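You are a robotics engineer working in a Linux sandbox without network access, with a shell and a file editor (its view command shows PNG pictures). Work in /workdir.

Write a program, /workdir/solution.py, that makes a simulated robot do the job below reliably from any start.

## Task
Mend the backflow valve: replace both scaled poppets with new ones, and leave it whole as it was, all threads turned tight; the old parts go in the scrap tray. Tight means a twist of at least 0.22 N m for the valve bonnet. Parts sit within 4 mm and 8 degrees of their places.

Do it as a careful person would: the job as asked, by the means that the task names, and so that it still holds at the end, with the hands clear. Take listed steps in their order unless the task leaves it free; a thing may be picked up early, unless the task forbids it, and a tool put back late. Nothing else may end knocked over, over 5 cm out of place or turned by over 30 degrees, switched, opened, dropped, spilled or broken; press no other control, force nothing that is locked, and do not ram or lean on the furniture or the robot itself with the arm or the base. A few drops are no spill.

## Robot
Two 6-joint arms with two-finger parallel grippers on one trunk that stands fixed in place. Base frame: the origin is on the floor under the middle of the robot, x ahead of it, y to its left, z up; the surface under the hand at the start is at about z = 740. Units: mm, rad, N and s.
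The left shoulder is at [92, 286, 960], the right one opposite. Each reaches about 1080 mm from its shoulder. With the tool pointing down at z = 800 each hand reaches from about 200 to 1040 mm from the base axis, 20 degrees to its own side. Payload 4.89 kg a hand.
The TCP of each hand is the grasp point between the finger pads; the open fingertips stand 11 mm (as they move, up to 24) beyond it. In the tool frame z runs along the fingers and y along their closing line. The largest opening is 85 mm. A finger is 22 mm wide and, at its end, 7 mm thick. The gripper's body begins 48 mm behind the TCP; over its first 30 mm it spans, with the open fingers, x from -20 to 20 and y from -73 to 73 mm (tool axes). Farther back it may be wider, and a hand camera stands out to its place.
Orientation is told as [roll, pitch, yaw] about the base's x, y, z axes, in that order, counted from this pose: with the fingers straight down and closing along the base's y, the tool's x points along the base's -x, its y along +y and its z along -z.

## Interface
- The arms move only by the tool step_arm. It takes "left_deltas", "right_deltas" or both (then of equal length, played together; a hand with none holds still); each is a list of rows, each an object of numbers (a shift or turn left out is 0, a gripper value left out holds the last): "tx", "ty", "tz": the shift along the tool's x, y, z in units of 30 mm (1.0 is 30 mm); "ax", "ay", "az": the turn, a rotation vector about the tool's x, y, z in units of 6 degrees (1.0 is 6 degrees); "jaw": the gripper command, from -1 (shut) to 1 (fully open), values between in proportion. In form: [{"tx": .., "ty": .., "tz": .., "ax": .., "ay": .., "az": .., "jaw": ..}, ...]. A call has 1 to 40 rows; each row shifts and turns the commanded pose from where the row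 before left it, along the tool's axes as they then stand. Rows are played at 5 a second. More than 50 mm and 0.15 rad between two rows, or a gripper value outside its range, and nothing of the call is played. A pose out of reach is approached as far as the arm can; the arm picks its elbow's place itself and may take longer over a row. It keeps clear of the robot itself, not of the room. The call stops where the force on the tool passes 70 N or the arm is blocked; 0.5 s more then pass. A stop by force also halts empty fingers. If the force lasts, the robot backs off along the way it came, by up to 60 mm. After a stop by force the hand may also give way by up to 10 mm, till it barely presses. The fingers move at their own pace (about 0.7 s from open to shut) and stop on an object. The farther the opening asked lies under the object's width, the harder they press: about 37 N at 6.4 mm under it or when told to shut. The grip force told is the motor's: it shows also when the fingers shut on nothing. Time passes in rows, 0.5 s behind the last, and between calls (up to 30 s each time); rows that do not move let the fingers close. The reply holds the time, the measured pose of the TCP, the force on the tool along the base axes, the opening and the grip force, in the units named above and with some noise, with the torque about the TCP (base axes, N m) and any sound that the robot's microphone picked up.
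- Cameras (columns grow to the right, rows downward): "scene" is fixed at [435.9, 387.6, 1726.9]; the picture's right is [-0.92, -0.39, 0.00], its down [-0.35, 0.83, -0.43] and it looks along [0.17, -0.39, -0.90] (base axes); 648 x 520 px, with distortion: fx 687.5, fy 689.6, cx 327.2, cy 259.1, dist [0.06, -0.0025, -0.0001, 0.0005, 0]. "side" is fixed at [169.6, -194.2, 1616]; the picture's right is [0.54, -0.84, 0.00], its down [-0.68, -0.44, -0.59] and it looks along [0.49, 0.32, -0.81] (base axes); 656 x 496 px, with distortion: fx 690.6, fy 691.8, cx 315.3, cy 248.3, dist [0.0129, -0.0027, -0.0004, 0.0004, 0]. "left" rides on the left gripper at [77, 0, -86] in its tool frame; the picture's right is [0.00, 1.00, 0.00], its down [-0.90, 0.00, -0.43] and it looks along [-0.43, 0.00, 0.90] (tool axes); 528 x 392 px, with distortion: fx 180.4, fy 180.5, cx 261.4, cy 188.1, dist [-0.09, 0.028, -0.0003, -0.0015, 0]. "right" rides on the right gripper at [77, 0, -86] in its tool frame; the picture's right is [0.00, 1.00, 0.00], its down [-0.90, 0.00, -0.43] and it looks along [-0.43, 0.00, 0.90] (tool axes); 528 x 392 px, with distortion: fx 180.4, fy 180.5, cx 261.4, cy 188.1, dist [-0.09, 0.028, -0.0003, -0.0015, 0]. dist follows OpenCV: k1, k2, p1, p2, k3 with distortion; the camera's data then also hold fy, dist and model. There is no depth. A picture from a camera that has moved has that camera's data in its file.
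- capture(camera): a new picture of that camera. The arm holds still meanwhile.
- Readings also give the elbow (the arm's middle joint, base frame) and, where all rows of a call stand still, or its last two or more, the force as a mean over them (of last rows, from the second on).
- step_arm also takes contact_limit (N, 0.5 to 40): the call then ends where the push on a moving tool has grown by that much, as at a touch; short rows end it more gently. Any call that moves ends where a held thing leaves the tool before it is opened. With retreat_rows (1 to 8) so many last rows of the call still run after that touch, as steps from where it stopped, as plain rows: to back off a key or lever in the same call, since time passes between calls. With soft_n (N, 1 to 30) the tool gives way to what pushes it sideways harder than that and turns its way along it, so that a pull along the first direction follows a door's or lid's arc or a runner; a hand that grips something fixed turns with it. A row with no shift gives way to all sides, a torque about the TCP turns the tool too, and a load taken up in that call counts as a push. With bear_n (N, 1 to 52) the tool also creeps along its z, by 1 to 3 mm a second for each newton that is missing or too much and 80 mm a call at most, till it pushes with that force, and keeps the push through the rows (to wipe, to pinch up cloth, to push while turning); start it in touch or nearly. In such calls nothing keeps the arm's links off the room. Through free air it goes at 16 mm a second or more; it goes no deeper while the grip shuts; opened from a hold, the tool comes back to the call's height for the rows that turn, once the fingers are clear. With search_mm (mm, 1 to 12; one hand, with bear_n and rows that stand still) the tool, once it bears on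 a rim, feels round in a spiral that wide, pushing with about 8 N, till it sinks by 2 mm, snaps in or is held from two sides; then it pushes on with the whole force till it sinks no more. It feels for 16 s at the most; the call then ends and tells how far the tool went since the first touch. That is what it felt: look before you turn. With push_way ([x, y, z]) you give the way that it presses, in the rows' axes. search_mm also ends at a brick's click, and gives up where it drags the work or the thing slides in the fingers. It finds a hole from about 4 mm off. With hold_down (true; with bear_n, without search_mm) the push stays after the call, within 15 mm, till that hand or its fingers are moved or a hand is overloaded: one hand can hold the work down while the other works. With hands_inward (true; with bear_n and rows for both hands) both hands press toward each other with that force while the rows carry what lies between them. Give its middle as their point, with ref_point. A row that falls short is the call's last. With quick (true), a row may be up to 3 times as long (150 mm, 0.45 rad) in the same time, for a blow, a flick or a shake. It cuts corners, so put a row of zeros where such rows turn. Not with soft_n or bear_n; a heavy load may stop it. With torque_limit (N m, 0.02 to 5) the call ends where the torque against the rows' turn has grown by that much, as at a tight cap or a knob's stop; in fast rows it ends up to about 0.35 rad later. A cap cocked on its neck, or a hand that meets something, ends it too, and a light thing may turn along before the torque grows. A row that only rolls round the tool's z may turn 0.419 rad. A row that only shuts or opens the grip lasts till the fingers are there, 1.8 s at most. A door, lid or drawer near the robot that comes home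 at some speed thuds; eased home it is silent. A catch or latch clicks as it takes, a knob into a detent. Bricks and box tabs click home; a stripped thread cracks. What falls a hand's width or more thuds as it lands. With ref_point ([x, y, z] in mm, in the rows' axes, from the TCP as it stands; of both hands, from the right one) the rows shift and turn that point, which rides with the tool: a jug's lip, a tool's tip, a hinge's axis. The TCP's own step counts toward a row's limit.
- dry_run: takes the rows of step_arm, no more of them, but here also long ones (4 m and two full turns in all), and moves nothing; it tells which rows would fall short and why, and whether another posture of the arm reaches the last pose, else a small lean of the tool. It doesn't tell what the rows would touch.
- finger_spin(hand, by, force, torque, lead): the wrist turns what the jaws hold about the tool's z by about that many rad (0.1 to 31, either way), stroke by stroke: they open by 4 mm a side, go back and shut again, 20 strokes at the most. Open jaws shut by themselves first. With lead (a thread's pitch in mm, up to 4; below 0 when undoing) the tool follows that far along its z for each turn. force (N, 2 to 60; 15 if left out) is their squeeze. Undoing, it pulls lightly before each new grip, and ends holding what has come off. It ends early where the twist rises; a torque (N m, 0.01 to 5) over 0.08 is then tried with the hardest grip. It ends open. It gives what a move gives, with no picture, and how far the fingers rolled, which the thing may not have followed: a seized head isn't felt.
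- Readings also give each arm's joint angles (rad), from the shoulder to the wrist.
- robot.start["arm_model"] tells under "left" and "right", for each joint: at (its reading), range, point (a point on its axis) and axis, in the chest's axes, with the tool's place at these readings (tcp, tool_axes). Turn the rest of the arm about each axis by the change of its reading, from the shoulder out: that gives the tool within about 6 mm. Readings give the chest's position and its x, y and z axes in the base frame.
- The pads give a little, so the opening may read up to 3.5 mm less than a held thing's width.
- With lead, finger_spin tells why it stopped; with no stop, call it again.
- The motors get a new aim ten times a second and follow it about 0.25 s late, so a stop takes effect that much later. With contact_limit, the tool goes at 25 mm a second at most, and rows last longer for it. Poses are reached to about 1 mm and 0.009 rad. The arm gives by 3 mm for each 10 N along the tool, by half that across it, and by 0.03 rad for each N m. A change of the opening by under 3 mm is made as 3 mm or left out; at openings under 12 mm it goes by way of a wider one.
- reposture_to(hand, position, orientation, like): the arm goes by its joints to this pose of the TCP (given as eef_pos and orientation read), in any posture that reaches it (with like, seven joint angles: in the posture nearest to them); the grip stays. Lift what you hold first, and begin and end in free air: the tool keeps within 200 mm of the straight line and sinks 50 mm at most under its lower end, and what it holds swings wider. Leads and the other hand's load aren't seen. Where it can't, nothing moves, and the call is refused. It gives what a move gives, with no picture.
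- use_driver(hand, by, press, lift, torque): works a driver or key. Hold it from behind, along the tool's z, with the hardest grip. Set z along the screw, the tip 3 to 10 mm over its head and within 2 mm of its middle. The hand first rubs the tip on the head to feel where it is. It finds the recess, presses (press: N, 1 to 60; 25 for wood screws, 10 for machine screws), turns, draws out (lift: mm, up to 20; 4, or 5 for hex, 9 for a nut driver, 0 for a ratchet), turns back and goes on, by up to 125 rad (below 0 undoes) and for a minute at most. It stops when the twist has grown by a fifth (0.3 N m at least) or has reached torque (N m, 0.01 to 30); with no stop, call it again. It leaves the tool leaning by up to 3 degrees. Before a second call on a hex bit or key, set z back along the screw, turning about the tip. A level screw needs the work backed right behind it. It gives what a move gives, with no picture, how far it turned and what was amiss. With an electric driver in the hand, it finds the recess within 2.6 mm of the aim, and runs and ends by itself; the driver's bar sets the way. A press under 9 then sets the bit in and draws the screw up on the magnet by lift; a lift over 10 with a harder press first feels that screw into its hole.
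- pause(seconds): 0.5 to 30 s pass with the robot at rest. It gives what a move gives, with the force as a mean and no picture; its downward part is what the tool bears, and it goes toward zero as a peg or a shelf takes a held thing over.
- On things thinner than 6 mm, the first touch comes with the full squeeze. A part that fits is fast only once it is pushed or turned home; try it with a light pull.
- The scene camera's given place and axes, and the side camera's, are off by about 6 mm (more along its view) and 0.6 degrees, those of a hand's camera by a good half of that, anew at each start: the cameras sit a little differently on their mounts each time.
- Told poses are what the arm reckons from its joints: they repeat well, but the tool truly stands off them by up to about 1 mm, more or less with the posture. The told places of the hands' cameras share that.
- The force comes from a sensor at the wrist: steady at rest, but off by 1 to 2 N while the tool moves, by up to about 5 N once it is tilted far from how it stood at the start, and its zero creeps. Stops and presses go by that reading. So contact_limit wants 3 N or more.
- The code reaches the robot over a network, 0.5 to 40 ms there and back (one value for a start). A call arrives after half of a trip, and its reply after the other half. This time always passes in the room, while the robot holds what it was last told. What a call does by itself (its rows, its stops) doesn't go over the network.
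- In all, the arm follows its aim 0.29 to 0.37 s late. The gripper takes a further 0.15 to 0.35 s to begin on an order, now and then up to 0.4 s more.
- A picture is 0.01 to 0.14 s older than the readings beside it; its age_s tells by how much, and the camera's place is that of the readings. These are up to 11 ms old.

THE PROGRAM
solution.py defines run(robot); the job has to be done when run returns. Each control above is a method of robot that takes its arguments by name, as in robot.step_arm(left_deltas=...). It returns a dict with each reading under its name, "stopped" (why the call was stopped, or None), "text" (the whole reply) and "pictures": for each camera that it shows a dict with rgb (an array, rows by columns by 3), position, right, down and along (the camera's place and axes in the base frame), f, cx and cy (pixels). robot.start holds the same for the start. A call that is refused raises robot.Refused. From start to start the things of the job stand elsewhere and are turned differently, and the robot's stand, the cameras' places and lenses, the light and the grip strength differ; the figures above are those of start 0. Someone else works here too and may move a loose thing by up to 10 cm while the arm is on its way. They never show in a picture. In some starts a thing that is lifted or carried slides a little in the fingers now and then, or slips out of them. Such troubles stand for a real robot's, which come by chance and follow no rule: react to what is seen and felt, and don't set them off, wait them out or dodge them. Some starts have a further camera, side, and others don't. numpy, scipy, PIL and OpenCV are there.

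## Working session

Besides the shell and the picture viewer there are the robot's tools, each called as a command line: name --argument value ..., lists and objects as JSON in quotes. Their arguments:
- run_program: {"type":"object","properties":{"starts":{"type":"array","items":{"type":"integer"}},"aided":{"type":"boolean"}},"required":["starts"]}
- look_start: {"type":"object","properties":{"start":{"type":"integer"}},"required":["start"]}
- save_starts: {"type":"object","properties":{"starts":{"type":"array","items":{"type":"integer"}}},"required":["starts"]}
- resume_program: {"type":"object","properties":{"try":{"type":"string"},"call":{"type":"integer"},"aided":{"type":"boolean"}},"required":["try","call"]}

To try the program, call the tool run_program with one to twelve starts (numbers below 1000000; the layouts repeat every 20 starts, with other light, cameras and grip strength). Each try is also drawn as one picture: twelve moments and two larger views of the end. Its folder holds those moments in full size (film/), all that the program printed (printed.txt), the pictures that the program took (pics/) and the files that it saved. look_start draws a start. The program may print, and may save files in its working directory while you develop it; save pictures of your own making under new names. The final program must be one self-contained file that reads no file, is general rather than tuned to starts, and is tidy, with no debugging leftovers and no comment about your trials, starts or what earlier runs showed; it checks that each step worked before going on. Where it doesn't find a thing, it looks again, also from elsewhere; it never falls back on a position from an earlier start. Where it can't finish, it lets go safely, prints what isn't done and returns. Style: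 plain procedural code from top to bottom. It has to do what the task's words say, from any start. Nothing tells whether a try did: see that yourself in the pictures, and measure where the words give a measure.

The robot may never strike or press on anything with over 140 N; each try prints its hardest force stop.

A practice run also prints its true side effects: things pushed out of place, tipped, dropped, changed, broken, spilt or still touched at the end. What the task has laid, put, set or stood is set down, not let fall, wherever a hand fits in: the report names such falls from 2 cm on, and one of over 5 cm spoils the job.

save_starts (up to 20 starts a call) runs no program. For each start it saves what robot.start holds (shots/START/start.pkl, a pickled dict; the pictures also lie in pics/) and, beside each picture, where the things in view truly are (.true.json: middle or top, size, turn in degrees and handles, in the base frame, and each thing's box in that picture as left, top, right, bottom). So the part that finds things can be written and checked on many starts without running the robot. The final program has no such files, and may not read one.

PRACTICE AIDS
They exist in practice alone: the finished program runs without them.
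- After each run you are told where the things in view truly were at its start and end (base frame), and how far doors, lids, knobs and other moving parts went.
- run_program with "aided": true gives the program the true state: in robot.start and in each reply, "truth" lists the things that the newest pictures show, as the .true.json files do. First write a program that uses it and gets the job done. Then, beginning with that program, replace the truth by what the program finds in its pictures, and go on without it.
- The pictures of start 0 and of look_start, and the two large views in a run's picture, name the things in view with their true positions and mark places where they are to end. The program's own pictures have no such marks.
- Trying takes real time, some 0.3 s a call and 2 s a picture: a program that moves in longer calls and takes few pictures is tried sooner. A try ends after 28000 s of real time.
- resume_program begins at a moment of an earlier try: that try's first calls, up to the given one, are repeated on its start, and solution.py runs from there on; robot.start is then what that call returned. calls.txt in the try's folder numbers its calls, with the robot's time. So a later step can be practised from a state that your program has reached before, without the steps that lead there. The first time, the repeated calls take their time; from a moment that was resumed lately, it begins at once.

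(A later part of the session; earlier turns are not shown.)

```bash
    if camera in SIDE:
        p, R = pose(camera)
        view['seen'][int(project(view, p + R @ [11, 0, 24])[1]) - 8:] = False
        if S['held'] and S['held']['hand'] == camera:
            view['seen'] &= ~grow(silhouette(view, [S['held']['points'] @ R.T + p]), 8)
    if camera in SIDE or not S['mapped']:
        reach = np.hypot(MAP_X - view['at'][0], MAP_Y - view['at'][1]) < 1.3 * (view['at'][2] - TABLE)
        cells = reach & (from_above(view, view['seen']) > 0.99)
        S['busy'][cells] = from_above(view, cv2.medianBlur(view['mat'].astype(np.uint8), 3))[cells] < 0.5
    return view


def at_cells(image, points):
    i = np.clip(np.round((points[:, 0] - MAP_X[0, 0]) / CELL).astype(int), 0, MAP_X.shape[0] - 1)
    j = np.clip(np.round((points[:, 1] - MAP_Y[0, 0]) / CELL).astype(int), 0, MAP_X.shape[1] - 1)
    return image[i, j]


def heights():
    """How high things may stand on each cell of the map."""
    return np.maximum(S['busy'] * np.where(S['large'], 270, 70), S['necks'] * 122)


def shows(view, mask, centre, radius):
    """The share of a level disc's visible area that the mask covers."""
    disc = silhouette(view, [solid(24, (radius, 0)) + centre]) & view['seen']
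    return mask[disc].mean() if disc.sum() > 10 else 0.0


def blobs(view, colour, hidden, gap=1):
    """Patches of a colour that stand on the mat or in the tray; pictures on the leaflet do not."""
    mask = (coloured(view, colour) & ~hidden).astype(np.uint8)
    mask = cv2.morphologyEx(mask, cv2.MORPH_CLOSE, np.ones((2 * gap + 1,) * 2))
    mask = cv2.morphologyEx(mask, cv2.MORPH_OPEN, np.ones((3, 3)))
    floor = view['mat'] | coloured(view, RED)
    count, labels, stats, _ = cv2.connectedComponentsWithStats(mask)
    for label in np.flatnonzero(stats[1:count, cv2.CC_STAT_AREA] >= 25) + 1:
        blob = np.zeros_like(mask)
        cv2.drawContours(blob, cv2.findContours((labels == label).astype(np.uint8), cv2.RETR_EXTERNAL,
                                                cv2.CHAIN_APPROX_SIMPLE)[0], -1, 1, -1)
        ring = grow(blob, 7) & ~grow(blob, 3) & view['seen'] & ~hidden
        if ring.any() and floor[ring].mean() > 0.45:
            yield blob > 0


# ---------------------------------------------------------------- finding the parts

def upright(xy, z=TABLE, yaw=0.0):
    return np.array([xy[0], xy[1], z, yaw, 0.0, 0.0])


def placed(points, q):
    return np.asarray(points) @ Rot.from_euler('ZYZ', q[3:]).as_matrix().T + q[:3]


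def corners(kind):
    return np.vstack(KINDS[kind]['shape'] + [np.zeros((1, 3))])


def middle(kind, q):
    return placed([0, 0, KINDS[kind]['height'] / 2], q)[:2]


def outline(view, shape, q):
    """Points along the shape's outline in this view, in the part's axes, and their outward normals."""
    pixels = [project(view, placed(points, q)).astype(np.float32) for points in shape]
    hulls = [cv2.convexHull(u, returnPoints=False)[:, 0] for u in pixels]
    spots, normals = [], []
    for k, (points, u, hull) in enumerate(zip(shape, pixels, hulls)):
        others = [pixels[j][hulls[j]] for j in range(len(shape)) if j != k]
        for a, b in zip(hull, np.roll(hull, -1)):
            side = u[b] - u[a]
            length = max(np.hypot(*side), 1e-6)
            n = max(1, int(length / 1.5))
            for s in (np.arange(n) + 0.5) / n:
                if all(cv2.pointPolygonTest(other, tuple(map(float, u[a] + s * side)), True) < -1 for other in others):
                    spots.append(points[a] + s * (points[b] - points[a]))
                    normals.append([side[1] / length, -side[0] / length])
    return np.array(spots), np.array(normals)


def edges(view, shape, q, reach, above):
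    """For each outline point, the strongest edge nearby along its normal, and a weight for it."""
    points, normals = outline(view, shape, q)
    points, normals = points[points[:, 2] > above], normals[points[:, 2] > above]
    u = project(view, placed(points, q))
    t = np.arange(-reach - 2, reach + 2.01, 0.2)
    lines = (u[:, None] + t[:, None] * normals[:, None]).astype(np.float32)
    profile = cv2.remap(view['ink'], lines[..., 0], lines[..., 1], cv2.INTER_CUBIC, borderMode=cv2.BORDER_REPLICATE)
    slope = 5 * np.linalg.norm(gaussian_filter1d(profile, 3, axis=1, order=1), axis=2)
    peaks = np.where((slope >= np.roll(slope, 1, 1)) & (slope > np.roll(slope, -1, 1)), slope, 0)
    best = np.argmax(peaks * np.exp(-0.5 * (t / reach) ** 2), axis=1)
    strength = peaks[np.arange(len(u)), best]
    return points, normals, u + t[best][:, None] * normals, np.where(strength > 5, np.minimum(strength / 20, 1), 0)


def refine(views, shape, q, free, above=-1.0, reaches=(4, 3, 2, 1.5)):
    """Fit the free entries of q to the edges; give q and the share of the outline that agrees."""
    q = np.array(q, float)
    start = q[free]
    for reach in reaches:
        found = [edges(view, shape, q, reach, above) for view in views]
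        weights = np.concatenate([f[3] for f in found])

        def misfit(values):
            q[free] = values
            return np.concatenate([((project(view, placed(f[0], q)) - f[2]) * f[1]).sum(1) for view, f in zip(views, found)])

        errors = misfit(least_squares(lambda values: np.r_[misfit(values) * weights, 0.02 * (values - start)], q[free],
                                      loss='cauchy', f_scale=max(reach / 4, 0.7), x_scale='jac', max_nfev=12).x)
    return q, float(((np.abs(errors) < 0.9) & (weights > 0)).mean())


def free_entries(kind, q):
    if q[4] == 0 or q[4] == np.pi:
        return [0, 1, 3] if kind == 'bonnet' else [0, 1]
    return [0, 1, 3, 5] if kind == 'bonnet' else [0, 1, 3]


def centre_of(mask):
    moments = cv2.moments(mask.astype(np.uint8))
    return np.array([moments['m10'], moments['m01']]) / max(moments['m00'], 1)


def lay_over(view, kind, blob, visible, angles):
    """Rest a part with these angles on the table under the blob; give its overlap with it and its pose."""
    q = np.r_[0.0, 0.0, 0.0, angles]
    q[2] = TABLE - placed(corners(kind), q)[:, 2].min()
    level = placed([0, 0, KINDS[kind]['height'] / 2], q)[2]
    target = ground(view, centre_of(blob), level)[:2]
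    q[:2] = target - middle(kind, q)
    for step in range(3):
        whole = silhouette(view, [placed(points, q) for points in KINDS[kind]['shape']])
        mask = whole & visible
        if mask.sum() <= 0.35 * whole.sum():
            return 0.0, q
        if step < 2:
            q[:2] += target - ground(view, centre_of(mask), level)[:2]
    return (mask & blob).sum() / (mask | blob).sum(), q


def find(view, kind):
    """The poses of all parts of a kind that this view shows on the table, standing or fallen."""
    spec = KINDS[kind]
    hidden = grow(silhouette(view, S['valve']), 1 if view['camera'] in SIDE else 6)
    visible = view['seen'] & ~hidden
    turns = np.arange(6) * np.pi / 6 - np.pi / 2
    hexagon = (0, FLAT / 3, -FLAT / 3) if kind == 'bonnet' else (0,)
    attitudes = [[(a, 0, 0) for a in hexagon], [(a, spec['lying'][0], FLAT / 2) for a in turns]]
    if len(spec['shape']) > 1:
        attitudes.append([(a + np.pi, spec['lying'][0], FLAT / 2) for a in turns])
    if kind == 'bonnet':
        attitudes.append([(a, np.pi, 0) for a in hexagon])
    poses = []
    for blob in blobs(view, spec['colour'], hidden):
        if lay_over(view, kind, blob, visible, (0, 0, 0))[0] < 0.2:
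            continue
        choices = []
        for angles in attitudes:
            overlap, q = max((lay_over(view, kind, blob, visible, a) for a in angles), key=lambda r: r[0])
            if overlap > 0.4:
                q, fit = refine([view], spec['shape'], q, free_entries(kind, q))
                mask = silhouette(view, [placed(points, q) for points in spec['shape']]) & visible
                overlap = (mask & blob).sum() / (mask | blob).sum()
                choices.append((overlap + fit + 0.05 * (q[4] == 0), overlap, q))
        if choices:
            score, overlap, q = max(choices, key=lambda c: c[0])
            if overlap > 0.45 and score > 1.05:
                poses.append(q)
    return poses


def sighting(view, part):
    """The part's pose in this view: the nearest of its kind that is not known to be another part."""
    kind = part['kind']
    others = [middle(p['kind'], p['q']) for p in S['parts']
              if p is not part and not p['in valve'] and KINDS[p['kind']]['colour'] == KINDS[kind]['colour']]
    last = middle(kind, part['q'])
    choices = []
    for q in find(view, kind):
        distance = np.linalg.norm(middle(kind, q) - last)
        if all(np.linalg.norm(middle(kind, q) - other) > min(25, distance) for other in others):
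            choices.append((distance, q))
    return min(choices, key=lambda c: c[0])[1] if choices else None


def viewpoints(xy, hand=None):
    """Views in search of a thing last seen at xy: from close by, from higher up, then all over the table."""
    for z in (CARRY, HIGH):
        travel(hand or hand_for(xy), xy, z)
        yield look(S['working'])
    rest(S['working'])
    for camera in S['fixed cameras']:
        yield look(camera)
    places = [(x, y) for x in (400, 580, 760) for y in (-480, -240, 0, 240, 480)]
    for place in sorted(places, key=lambda p: (hand_for(p) != hand_for(xy), np.linalg.norm(np.subtract(p, xy)))):
        if hand in (None, hand_for(place)):
            travel(hand_for(place), place, TABLE + 260)
            yield look(S['working'])


def locate(part):
    """Find the part on the table and end with a hand above it; give that hand's view, or None."""
    kind = part['kind']
    for view in viewpoints(middle(kind, part['q'])):
        q = sighting(view, part)
        if q is None:
            continue
        xy = middle(kind, q)
        hand = hand_for(xy)
        if view['camera'] != hand or np.linalg.norm(pose(hand)[0] - [*xy, CARRY]) > 20:
            travel(hand, xy)
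            view = look(hand)
            q = sighting(view, dict(part, q=q) if False else part) if False else sighting(view, part)
        if q is not None:
            part['q'] = q
            return view
    return None


def find_valve(view):
    """The valve's middle and the direction of its pipe, or None."""
    best = None
    for blob in blobs(view, BRASS, np.zeros_like(view['seen']), gap=7):
        points = ground(view, np.argwhere(blob)[:, ::-1], TABLE + 45)[:, :2]
        centre = points.mean(0)
        axes = np.linalg.eigh(np.cov(points.T))[1].T[::-1]
        spread = (points - centre) @ axes.T
        length, width = np.ptp(spread, axis=0)
        if 270 < length < 400 and width < 150 and (best is None or length > best[0]):
            centre = centre + axes[0] * (spread[:, 0].min() + spread[:, 0].max()) / 2
            best = length, centre, axes[0] * np.sign(axes[0, 1])
    return best and best[1:]


def set_valve(centre, along):
    """Note where the valve is: boxes round its plate, its pipe and its chambers."""
    across = np.array([along[1], -along[0]])
    S['valve'] = [np.array([[*(centre + a * length * along + b * width * across), TABLE + z]
                            for a in (-1, 1) for b in (-1, 1) for z in (0, top)])
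                  for length, width, top in ((138, 54, 10), (172, 26, 65), (52, 58, 50), (66, 27, 120))]
    offset = np.stack([MAP_X, MAP_Y], -1) - centre
    S['necks'] = (np.abs(offset @ along) < 72) & (np.abs(offset @ across) < 33)


def find_tray(view):
    """The middle of the tray's red and the best place on it for a poppet, or None."""
    red = from_above(view, coloured(view, RED), TABLE + 25) > 0.5
    room = CELL * cv2.distanceTransform(cv2.medianBlur(red.astype(np.uint8), 3), cv2.DIST_L2, 5)
    if room.max() < 30:
        return None
    best = np.unravel_index(np.argmax(np.minimum(room, 46) - 0.02 * MAP_Y * (room > 0) - 99 * (room < 30)), room.shape)
    return np.array([MAP_X[room > 20].mean(), MAP_Y[room > 20].mean()]), np.array([MAP_X[best], MAP_Y[best]])


def see_cap(hand, xy, levels):
    """The pose of the bonnet that sits on the valve near xy, from two views, or None."""
    views = []
    for ahead in (50, 0):
        place = [xy[0] + ahead, xy[1]]
        if views:
            move(hand, [*place, TABLE + 162])
        else:
            travel(hand, place, TABLE + 162, opening=KINDS['bonnet']['opening'])
        views.insert(0, look(hand))
    starts = [upright(np.add(xy, shift), TABLE + level, yaw) for level in levels for yaw in (0, FLAT / 3, -FLAT / 3)
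              for shift in ((0, 0), (5, 0), (-5, 0), (0, 5), (0, -5))]
    q = max((refine(views, CAP, q, [0, 1, 3], reaches=(6, 3)) for q in starts), key=lambda r: r[1])[0]
    q, fit = refine(views, CAP, q, [0, 1, 2, 3])
    brass = shows(dict(views[1], seen=np.ones_like(views[1]['seen'])), views[1]['tint'][..., 1] < BRASS[3], q[:3] + [0, 0, 57], 17)
    return (q, views[0]) if fit > 0.6 and brass > 0.8 else (None, views[0])


# ---------------------------------------------------------------- getting ready

def match_marks(views, centre, reach):
    """Pairs of pixels at which two views show the same mark on the mat."""
    x, y = np.meshgrid(centre[0] + np.arange(-240, 241.0), centre[1] + np.arange(-280, 281.0), indexing='ij')
    maps, clear, pairs = [], [], []
    for view in views:
        grey = from_above(view, np.log(view['rgb'].sum(2) + 10), TABLE, x, y)
        maps.append(cv2.GaussianBlur(grey, (0, 0), 1.2) - cv2.GaussianBlur(grey, (0, 0), 4))
        mat = from_above(view, cv2.medianBlur(view['mat'].astype(np.uint8), 5), TABLE, x, y)
        clear.append(np.pad(cv2.erode(mat, np.ones((41, 41)))[32:-32, 32:-32] > 0.5, 32))
    for a in range(len(views)):
        for b in range(a + 1, len(views)):
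            marks = cv2.goodFeaturesToTrack(maps[a], 40, 0.02, 15, mask=(clear[a] & clear[b]).astype(np.uint8), blockSize=9)
            for j, i in [] if marks is None else marks[:, 0].astype(int):
                k = 14 + reach
                score = cv2.matchTemplate(maps[b][i - k:i + k + 1, j - k:j + k + 1],
                                          maps[a][i - 14:i + 15, j - 14:j + 15], cv2.TM_CCOEFF_NORMED)
                peak = np.unravel_index(score.argmax(), score.shape)
                if score.max() > 0.7 and 0 < min(peak) and max(peak) < 2 * reach:
                    cuts = score[peak[0] - 1:peak[0] + 2, peak[1]], score[peak[0], peak[1] - 1:peak[1] + 2]
                    shift = [n - reach + (c[0] - c[2]) / (2 * (c[0] - 2 * c[1] + c[2]) - 1e-9) for n, c in zip(peak, cuts)]
                    mark = np.array([x[i, j], y[i, j], TABLE])
                    pairs.append((a, b, *project(views[a], mark), *project(views[b], mark + [*shift, 0])))
    return np.array(pairs).reshape(-1, 6)


def calibrate(hand):
    """Find how the hand's camera really sits: the marks on the mat must coincide in all its views."""
    for centre in ((450, 170 * SIDE[hand]), (430, 330 * SIDE[hand]), (480, 30 * SIDE[hand])):
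        views = []
        for dx, dy, z, yaw in ((30, 0, 270, 0), (20, -70, 150, 0), (20, 70, 150, 0), (0, 0, 150, 1.57),
                               (0, 0, 150, -1.57), (90, 0, 150, 0)):
            place = [centre[0] + dx, centre[1] + dy]
            if not views:
                travel(hand, place, TABLE + z, opening=85)
            elif abs(yaw - yaw_of(hand)) > 0.7:
                twist(hand, yaw - yaw_of(hand))
            move(hand, [*place, TABLE + z], down(yaw))
            views.append(look(hand))
        mount = np.zeros(6)
        for reach in (16, 3):
            pairs = match_marks([remount(view, mount) for view in views], centre, reach)

            def gaps(m):
                gap = np.zeros((len(pairs), 3))
                for k, view in enumerate(remount(view, m) for view in views):
                    gap[pairs[:, 0] == k] += ground(view, pairs[pairs[:, 0] == k, 2:4], TABLE)
                    gap[pairs[:, 1] == k] -= ground(view, pairs[pairs[:, 1] == k, 4:6], TABLE)
                return np.r_[gap[:, :2].ravel(), m / 10]

            mount = least_squares(gaps, mount, loss='soft_l1', f_scale=0.5).x
        if len(pairs) >= 40 and np.median(np.abs(gaps(mount))) < 0.5:
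            S['mount'][hand] = mount
            return
    raise Unfinished('the %s camera could not be calibrated' % hand)


def survey():
    """With the arms aside, map the table and find the valve and the tray."""
    for hand in SIDE:
        rest(hand)
    scene = look('scene')
    S['mapped'] = True
    valve = tray = None
    for view in [scene] if find_valve(scene) and find_tray(scene) else viewpoints(np.array([600.0, 0.0])):
        valve, tray = valve or find_valve(view), tray or find_tray(view)
        if valve and tray:
            break
    else:
        raise Unfinished('the valve or the scrap tray was not found')
    set_valve(*valve)
    S['tray'] = tray[0]
    things = ~scene['mat'] & scene['seen'] & ~grow(coloured(scene, RED), 5) & ~grow(silhouette(scene, S['valve']), 10)
    things = cv2.morphologyEx((from_above(scene, things) > 0.5).astype(np.uint8), cv2.MORPH_OPEN, np.ones((15, 15)))
    S['large'] = grow(things, 3)
    return scene, valve[0]


def measure_chambers(hand, centre):
    """Where this hand sees the two chambers, and how high their tight bonnets stand."""
    for z in (TABLE + 240, TABLE + 200, TABLE + 270):
        travel(hand, centre + [60, 0], z)
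        valve = find_valve(look(hand))
        if valve is None:
            continue
        caps = [see_cap(hand, valve[0] + 39 * side * valve[1], [62]) for side in (-1, 1)]
        if all(q is not None for q, view in caps):
            first, second = [refine([view], CAP, upright(q, TABLE + 62, q[3]), [0, 1, 3])[0][:2] for q, view in caps]
            S['chambers'][hand] = [first, second]
            S['tight level'][hand] = [q[2] for q, view in caps]
            set_valve((first + second) / 2, (second - first) / np.linalg.norm(second - first))
            return
    raise Unfinished('the bonnets were not found')


# ---------------------------------------------------------------- taking and setting down

def crowding(p, R, opening, tops):
    """How many points of the hand, in this pose, may meet something on the table."""
    fingers = [(x, side * (opening / 2 + y), z) for side in (-1, 1) for x in (-11, 0, 11)
               for y, z in ((1, 21), (8, 21), (14, 0), (22, -25), (32, -50))]
    camera = [(x, y, z) for x in (60, 77, 95) for y in (-22, 0, 22) for z in (-72, -100)]
    points = np.vstack([fingers, camera, solid(12, (45, -90), (45, -150), (55, -210), (60, -280))]) @ R.T + p
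    return int((points[:, 2] < TABLE + at_cells(tops, points) - 1).sum())


def heights_round(view, part):
    """The map without the part itself."""
    own = grow(silhouette(view, [placed(points, part['q']) for points in KINDS[part['kind']]['shape']]), 2)
    return heights() * (from_above(view, own) < 0.5)


def grasp(hand, part, expected=None):
    """Shut the fingers on the part and note how it sits in them."""
    p, R = pose(hand)
    width = jaws(hand, 0)
    if width < 5 or (expected and abs(width - expected) > 3):
        jaws(hand, KINDS[part['kind']]['opening'])
        raise Trouble('the fingers did not close on the %s' % part['kind'])
    points = (placed(corners(part['kind']), part['q']) - p) @ R
    points[:, 1] -= (points[:, 1].min() + points[:, 1].max()) / 2
    S['held'] = dict(hand=hand, part=part, width=width, points=points)


def holding_pose(target, R):
    """The TCP's place that puts the held part's lowest point at the target's level, its middle over it."""
    points = S['held']['points'] @ R.T
    return np.array(target) - [*points[:, :2].mean(0), points[:, 2].min()]


def release(hand, q, in_valve=False):
    held, S['held'] = S['held'], None
    held['part'].update({'q': q, 'in valve': in_valve})
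    jaws(hand, max(KINDS[held['part']['kind']]['opening'], held['width'] + 17))


def free_spot(hand, R):
    """A bare place on the mat, on the near side of the valve, where the held part can be set down."""
    chamber = S['chambers'][hand][S['held']['part']['chamber']]
    room = CELL * cv2.distanceTransform((~S['busy']).astype(np.uint8), cv2.DIST_L2, 5)
    tops = heights()
    wanted = chamber + [-150, 80 * SIDE[hand]]
    cost = np.hypot(MAP_X - wanted[0], MAP_Y - wanted[1]) + 12 * np.maximum(62 - room, 0)
    cost[(room < 40) | (MAP_X < 350) | (MAP_X > chamber[0] - 60) | (MAP_Y * SIDE[hand] < -130)] = np.inf
    for _ in range(60):
        best = np.unravel_index(np.argmin(cost), cost.shape)
        if np.isinf(cost[best]):
            break
        xy = np.array([MAP_X[best], MAP_Y[best]])
        p = holding_pose([*xy, TABLE + 3], R)
        if not crowding(p, R, S['held']['width'] + 17, tops) and (R[2, 2] < -0.99 or in_reach(hand, ([*p[:2], CARRY], R), (p, R))):
            return xy
        cost[np.hypot(MAP_X - xy[0], MAP_Y - xy[1]) < 25] = np.inf
    raise Trouble('there is no free place on the table')


def put_on_table(hand, yaw=0.0, lean=0.0):
    """Set the held part down on a place that a fresh picture shows to be bare."""
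    part, R = S['held']['part'], down(yaw, lean)
    for _ in range(4):
        xy = free_spot(hand, R)
        travel(hand, xy + 30 * np.array([np.cos(yaw), np.sin(yaw)]), yaw=yaw)
        view = look(hand)
        if shows(view, view['mat'], [*xy, TABLE], 38) > 0.97:
            break
    else:
        raise Trouble('the places on the table were taken')
    p = holding_pose([*xy, TABLE], R)
    move(hand, [*p[:2], CARRY], R)
    move(hand, p + [0, 0, 22])
    move(hand, p - [0, 0, 12], touch=4)
    release(hand, upright(xy))
    move(hand, S['aim'][hand][0] - 45 * R[:, 2])
    rise(hand)
    q = sighting(look(hand), part)
    if q is not None:
        part['q'] = q
    return True


def stand_up(hand, part, view):
    """Turn a fallen part a quarter turn toward upright, or first lay it where there is room for that."""
    q, spec = part['q'], KINDS[part['kind']]
    tops = heights_round(view, part)
    inverted = q[4] == np.pi
    point = placed([0, 0, 9 if inverted else spec['lying'][1]], q)
    opening = 70 if inverted else spec['width'] + 24
    azimuth = np.pi / 2 * SIDE[hand] if inverted else wrap(q[3])
    grasps = [(azimuth, 0.96, point, opening)] if 0.8 < abs(azimuth) < 2.0 else []
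    grasps += [(yaw, 0.0, point, opening) for yaw in (azimuth, wrap(azimuth + np.pi)) if abs(yaw) < 2.0]
    grasps += [(yaw, 0.0, placed([0, 0, spec['height'] / 2], q), min(spec['height'] + 24, 85))
               for yaw in (wrap(azimuth + np.pi / 2), wrap(azimuth - np.pi / 2)) if abs(yaw) < 2.0 and not inverted]
    choices = []
    for rank, (yaw, lean, point, opening) in enumerate(grasps):
        R = down(yaw, lean)
        depth = min(12, (point[2] - TABLE - 3 - 11 * np.sin(lean)) / np.cos(lean))
        p = point + (depth - 22) * R[:, 2]
        crowd = crowding(p, R, opening, tops) + crowding(p + [0, 0, 30], R, opening, tops)
        if not lean or (not crowd and in_reach(hand, ([*p[:2], CARRY], R), (p, R))):
            choices.append((2 * crowd + rank, yaw, lean, p, opening))
    _, yaw, lean, p, opening = min(choices, key=lambda c: c[0])
    travel(hand, p[:2], yaw=yaw, opening=opening)
    move(hand, [*p[:2], CARRY], down(yaw, lean))
    move(hand, p + [0, 0, 65])
    if move(hand, p, touch=6):
        if pose(hand)[0][2] > p[2] + 16:
            raise Trouble('the fingers met something beside the fallen %s' % part['kind'])
        move(hand, S['aim'][hand][0] + [0, 0, 2])
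    grasp(hand, part)
    rise(hand)
    if lean:
        put_on_table(hand, np.pi / 2 * np.sign(yaw), -min(q[4] - lean, 0.78))
    else:
        put_on_table(hand, yaw + wrap(np.pi / 2 - azimuth, np.pi) if abs(wrap(yaw - azimuth, np.pi)) > 0.1
                     else np.pi / 2 * (1 if yaw > 0 else -1))


def take_from_table(part):
    kind, spec = part['kind'], KINDS[part['kind']]
    for _ in range(6):
        view = locate(part)
        if view is None:
            part['in valve'] = True
            raise Trouble('the %s is not on the table' % kind)
        hand, q = view['camera'], part['q']
        if q[4] == 0:
            break
        print('the %s has fallen over: standing it up' % kind)
        stand_up(hand, part, view)
    else:
        raise Trouble('the %s does not stand' % kind)
    tops = heights_round(view, part)
    yaws = wrap(q[3], FLAT) + FLAT * np.arange(-1, 2) if kind == 'bonnet' else np.arange(-3, 4) * np.pi / 6
    yaw = min(yaws, key=lambda a: abs(a) + crowding(q[:3] + [0, 0, spec['hold']], down(a), spec['opening'], tops))
    if abs(yaw) > 0.7:
        twist(hand, yaw - yaw_of(hand))
    move(hand, q[:3] + [0, 0, spec['height'] + 45], down(yaw), spec['opening'])
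    close, fit = refine([look(hand)], spec['shape'], q, free_entries(kind, q))
    if fit < 0.45 or np.linalg.norm(close[:2] - q[:2]) > 5:
        raise Trouble('the %s is no longer where it was' % kind)
    part['q'] = close
    R = down(yaw + (wrap(close[3] - yaw, FLAT) if kind == 'bonnet' else 0))
    if move(hand, close[:3] + [0, 0, spec['hold']], R, touch=6) and pose(hand)[0][2] > TABLE + spec['hold'] + 4:
        raise Trouble('the fingers met something beside the %s' % kind)
    last, fit = refine([look(hand)], spec['shape'], close, [0, 1])
    if fit < 0.3 or np.linalg.norm(last[:2] - close[:2]) > 2.5:
        raise Trouble('the %s is no longer between the fingers' % kind)
    grasp(hand, part, spec['width'])


def take_from_valve(part):
    hand, spec = 'left', KINDS[part['kind']]
    xy = S['chambers'][hand][part['chamber']]
    part['q'] = upright(xy, TABLE + spec['seat'])
    travel(hand, xy, TABLE + 150, opening=spec['opening'])
    part['in valve'] = False
    if move(hand, [*xy, part['q'][2] + spec['hold']], touch=6):
        raise Trouble('the fingers met something over the chamber')
    grasp(hand, part, spec['width'])


def put_in_tray(hand):
    part = S['held']['part']
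    for view in viewpoints(S['tray'] + [45, 0], hand):
        tray = find_tray(view)
        if tray and (view['camera'] != hand or np.linalg.norm(tray[0] - S['tray']) > 30):
            S['tray'] = tray[0]
            travel(hand, S['tray'] + [45, 0])
            tray = find_tray(look(hand))
        if tray:
            break
    else:
        raise Unfinished('the scrap tray was not found')
    floor = np.r_[tray[1], TABLE + 4]
    p = holding_pose(floor, down())
    travel(hand, p[:2], p[2] + 32)
    view = look(hand)
    if shows(view, coloured(view, RED), floor, 26) < 0.8:
        raise Trouble('the tray is no longer under the hand')
    if not move(hand, p - [0, 0, 8], touch=4) or pose(hand)[0][2] > p[2] + 12:
        raise Trouble("the poppet did not come down on the tray's floor")
    release(hand, upright(floor))
    rise(hand)
    view = look(hand)
    return shows(view, coloured(view, RED), floor, 34) > 0.4


def put_in_valve(hand):
    """Lower the held poppet, spring or retainer to its seat, and check that it is there."""
    part = S['held']['part']
    kind, spec, index = part['kind'], KINDS[part['kind']], part['chamber']
    chamber = S['chambers'][hand][index]
    p = holding_pose([*(chamber + S['stem'][index]), TABLE + spec['seat']], down())
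    travel(hand, p[:2], p[2] + spec['entry'] - spec['seat'])
    if np.linalg.norm(pose(hand)[0][:2] - p[:2]) > 0.7:
        move(hand, [*p[:2], S['aim'][hand][0][2] - 2])
    for attempt in range(3):
        move(hand, [*(S['aim'][hand][0][:2] if attempt else p[:2]), p[2] - 5], touch=4)
        if pose(hand)[0][2] < p[2] + 3 or attempt == 2:
            break
        S['now'] = S['robot'].step_arm(**{hand + '_deltas': [{}] * 3}, bear_n=5, search_mm=3)
        S['aim'][hand] = pose(hand)[0], S['aim'][hand][1]
        move(hand, S['aim'][hand][0] + [0, 0, 1])
    if abs(pose(hand)[0][2] - p[2]) > 3:
        rise(hand)
        put_on_table(hand)
        raise Trouble('the %s did not go home' % kind)
    release(hand, upright(chamber, TABLE + spec['seat']), in_valve=True)
    move(hand, [*chamber, TABLE + 157])
    view = look(hand)
    stem, fit = refine([view], STEM, upright(chamber, TABLE + KINDS['new poppet']['seat']), [0, 1], above=52)
    if kind == 'retainer':
        return shows(view, coloured(view, BLUE), [*chamber, TABLE + 104], 13) > 0.3
    if fit > 0.45 and np.linalg.norm(stem[:2] - chamber) < 3:
        S['stem'][index] = stem[:2] - chamber
    return shows(view, coloured(view, WHITE), [*(chamber + S['stem'][index]), TABLE + 110], 4) > 0.5


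# ---------------------------------------------------------------- the bonnets' threads

def grip_cap(hand, q, way):
    """Come down round the bonnet's hexagon with the wrist wound back for a turn this way (+1 undoes)."""
    low, high = wrist_room(hand)
    turn = wrap(q[3] - yaw_of(hand), FLAT)
    turn += FLAT * (np.ceil((low - turn) / FLAT) if way > 0 else np.floor((high - turn) / FLAT))
    yaw = yaw_of(hand) + turn
    twist(hand, turn)
    if move(hand, q[:3] + [0, 0, KINDS['bonnet']['hold']], down(yaw), touch=8):
        raise Trouble('the fingers met the top of the bonnet')


def wind_back(hand, way):
    """Let go of the hexagon, turn back by whole flats and take it again."""
    jaws(hand, KINDS['bonnet']['opening'])
    low, high = wrist_room(hand)
    twist(hand, FLAT * (np.ceil(low / FLAT) if way > 0 else np.floor(high / FLAT)))
    if abs(jaws(hand, 0) - KINDS['bonnet']['width']) > 7:
        jaws(hand, KINDS['bonnet']['opening'])
        raise Trouble('the fingers lost the hexagon')


def unscrew(part):
    """Undo the bonnet stroke by stroke, till a light pull lifts it."""
    hand = 'left'
    q = see_cap(hand, S['chambers'][hand][part['chamber']], [62, 70])[0]
    if q is None:
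        part['in valve'] = False
        raise Trouble('the bonnet is not on its neck')
    grip_cap(hand, q, 1)
    jaws(hand, 0)
    for stroke in range(10):
        if stroke:
            wind_back(hand, 1)
        angle = wrist_room(hand)[1]
        twist(hand, angle, PITCH * angle / (2 * np.pi), torque_limit=3)
        p = S['aim'][hand][0]
        if not move(hand, p + [0, 0, 8], touch=10):
            break
        move(hand, p)
    else:
        jaws(hand, KINDS['bonnet']['opening'])
        raise Unfinished('the bonnet does not come off')
    part.update({'q': upright(pose(hand)[0], pose(hand)[0][2] - KINDS['bonnet']['hold'], yaw_of(hand)), 'in valve': False})
    grasp(hand, part)


def screw_on(hand):
    """Set the held bonnet on its neck, see that it sits true, turn it home and prove it tight."""
    part, spec = S['held']['part'], KINDS['bonnet']
    chamber = S['chambers'][hand][part['chamber']]
    p = holding_pose([*chamber, TABLE + spec['seat']], down())
    travel(hand, p[:2])
    move(hand, p - [0, 0, 8], touch=5)
    if pose(hand)[0][2] > p[2] + 14:
        rise(hand)
        put_on_table(hand)
        raise Trouble('the bonnet did not come down on its neck')
    release(hand, upright(chamber, TABLE + spec['seat']), in_valve=True)
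    q = see_cap(hand, chamber, [spec['seat']])[0]
    tight_level = S['tight level'][hand][part['chamber']]
    if q is None or np.linalg.norm(q[:2] - chamber) > 2.5 or q[2] > tight_level + 8:
        raise Trouble('the bonnet does not sit true on its neck')
    grip_cap(hand, upright(chamber, q[2], q[3]), -1)
    jaws(hand, 0)
    for stroke in range(8):
        if stroke:
            wind_back(hand, -1)
        angle = wrist_room(hand)[0]
        if twist(hand, angle, PITCH * angle / (2 * np.pi), torque_limit=0.25):
            break
    torque = 0.0
    for _ in range(3):
        if wrist_room(hand)[0] > -0.9:
            wind_back(hand, -1)
        if twist(hand, -0.7, per_row=0.03, torque_limit=0.6):
            twist(hand, -0.02)
            torque = S['now'][hand + '_torque'][2]
            if torque > TIGHT:
                break
    jaws(hand, spec['opening'])
    q = see_cap(hand, chamber, [62])[0]
    if torque < TIGHT or q is None or q[2] > tight_level + 2:
        raise Trouble('the bonnet did not turn home')
    print('bonnet %d is tight at %.2f N m' % (part['chamber'] + 1, torque))
    return True


# ---------------------------------------------------------------- the job

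def transfer(part, put):
    """Take the part from wherever it is and put it away, beginning again after any mishap."""
    for _ in range(8):
        try:
            if not S['held']:
                if not part['in valve']:
                    take_from_table(part)
                elif part['kind'] == 'bonnet':
                    unscrew(part)
                else:
                    take_from_valve(part)
            if put(S['held']['hand']):
                return
            print('the %s is not seen in its place' % part['kind'])
        except Trouble as trouble:
            print(trouble)
    raise Unfinished('the %s of chamber %d could not be handled' % (part['kind'], part['chamber'] + 1))


def prepare():
    """Find everything and measure the valve with both hands before it is opened."""
    scene, centre = survey()
    poppets = find(scene, 'new poppet')
    poppets += [upright(centre + [0, -200 - 100 * k]) for k in range(2)]
    for kind in KINDS:
        for index in (0, 1):
            S['parts'].append({'kind': kind, 'chamber': index, 'in valve': kind != 'new poppet', 'q': poppets[index]})
    for hand in ('right', 'left'):
        calibrate(hand)
        measure_chambers(hand, centre)
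        for part in S['parts']:
            if part['kind'] == 'new poppet' and hand_for(part['q']) == hand and locate(part) is None:
                raise Unfinished('a new poppet was not found')


def leave():
    """Set down whatever is held and take the hands away."""
    try:
        if S['held']:
            put_on_table(S['held']['hand'])
        if S['working']:
            rest(S['working'])
    except (Trouble, S['robot'].Refused) as trouble:
        print('while clearing the hands:', trouble)


def run(robot):
    S.clear()
    S.update({'robot': robot, 'now': robot.start, 'held': None, 'working': None, 'mapped': False,
              'mount': {}, 'chambers': {}, 'tight level': {}, 'parts': [], 'stem': [np.zeros(2), np.zeros(2)],
              'busy': np.ones(MAP_X.shape, bool), 'large': np.zeros(MAP_X.shape, bool), 'necks': np.zeros(MAP_X.shape, bool),
              'fixed cameras': [camera for camera in robot.start['pictures'] if camera not in SIDE]})
    S['aim'] = {hand: pose(hand) for hand in SIDE}
    S['wanted'] = {hand: down() for hand in SIDE}
    steps = [('bonnet', put_on_table), ('retainer', put_on_table), ('spring', put_on_table), ('old poppet', put_in_tray),
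             ('new poppet', put_in_valve), ('spring', put_in_valve), ('retainer', put_in_valve), ('bonnet', screw_on)]
    left_to_do = [(kind, index, put) for kind, put in steps for index in (0, 1)]
    try:
        prepare()
        while left_to_do:
            kind, index, put = left_to_do[0]
            transfer(next(p for p in S['parts'] if p['kind'] == kind and p['chamber'] == index), put)
            left_to_do.pop(0)
        print('the valve is mended')
    except (Unfinished, Trouble, robot.Refused) as reason:
        print('stopped:', reason)
        print('not done:', '; '.join('%s %d: %s' % (kind, index + 1, put.__name__.replace('_', ' ')) for kind, index, put in left_to_do))
    leave()
E
sed -i 's/q = sighting(view, dict(part, q=q) if False else part) if False else sighting(view, part)/q = sighting(view, part)/' tmp/main.py; grep -m3 "touch;" runs/008_start2/calls.txt | head -2; grep -h -o "stopped in row.*" runs/007_start1/printed.txt | sed 's/[0-9]\+/N/g' | sort | uniq -c | cut -c1-260; python - <<'E'
import pickle
d=pickle.load(open('/workdir/runs/007_start1/s133_screwing.pkl','rb')); print(d['state']['stopped'])
import glob
for f in sorted(glob.glob('/workdir/runs/007_start5/s*.pkl')):
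    s=pickle.load(open(f,'rb'))['state']['stopped']
    if s: print(f[-25:],repr(s))
E
```

```text
      4 stopped in row N (left hand): the torque grew by the amount asked; the commanded pose is now the measured one
     14 stopped in row N (left hand): touch; .. the row's line, as far along as the tool got
      2 stopped in row N (right hand): touch; .. the row's line, as far along as the tool got
None
art5/s141_lift_bonnet.pkl 'stopped in row 4 (left hand): the held thing left the tool; the commanded pose is now the measured one'
```

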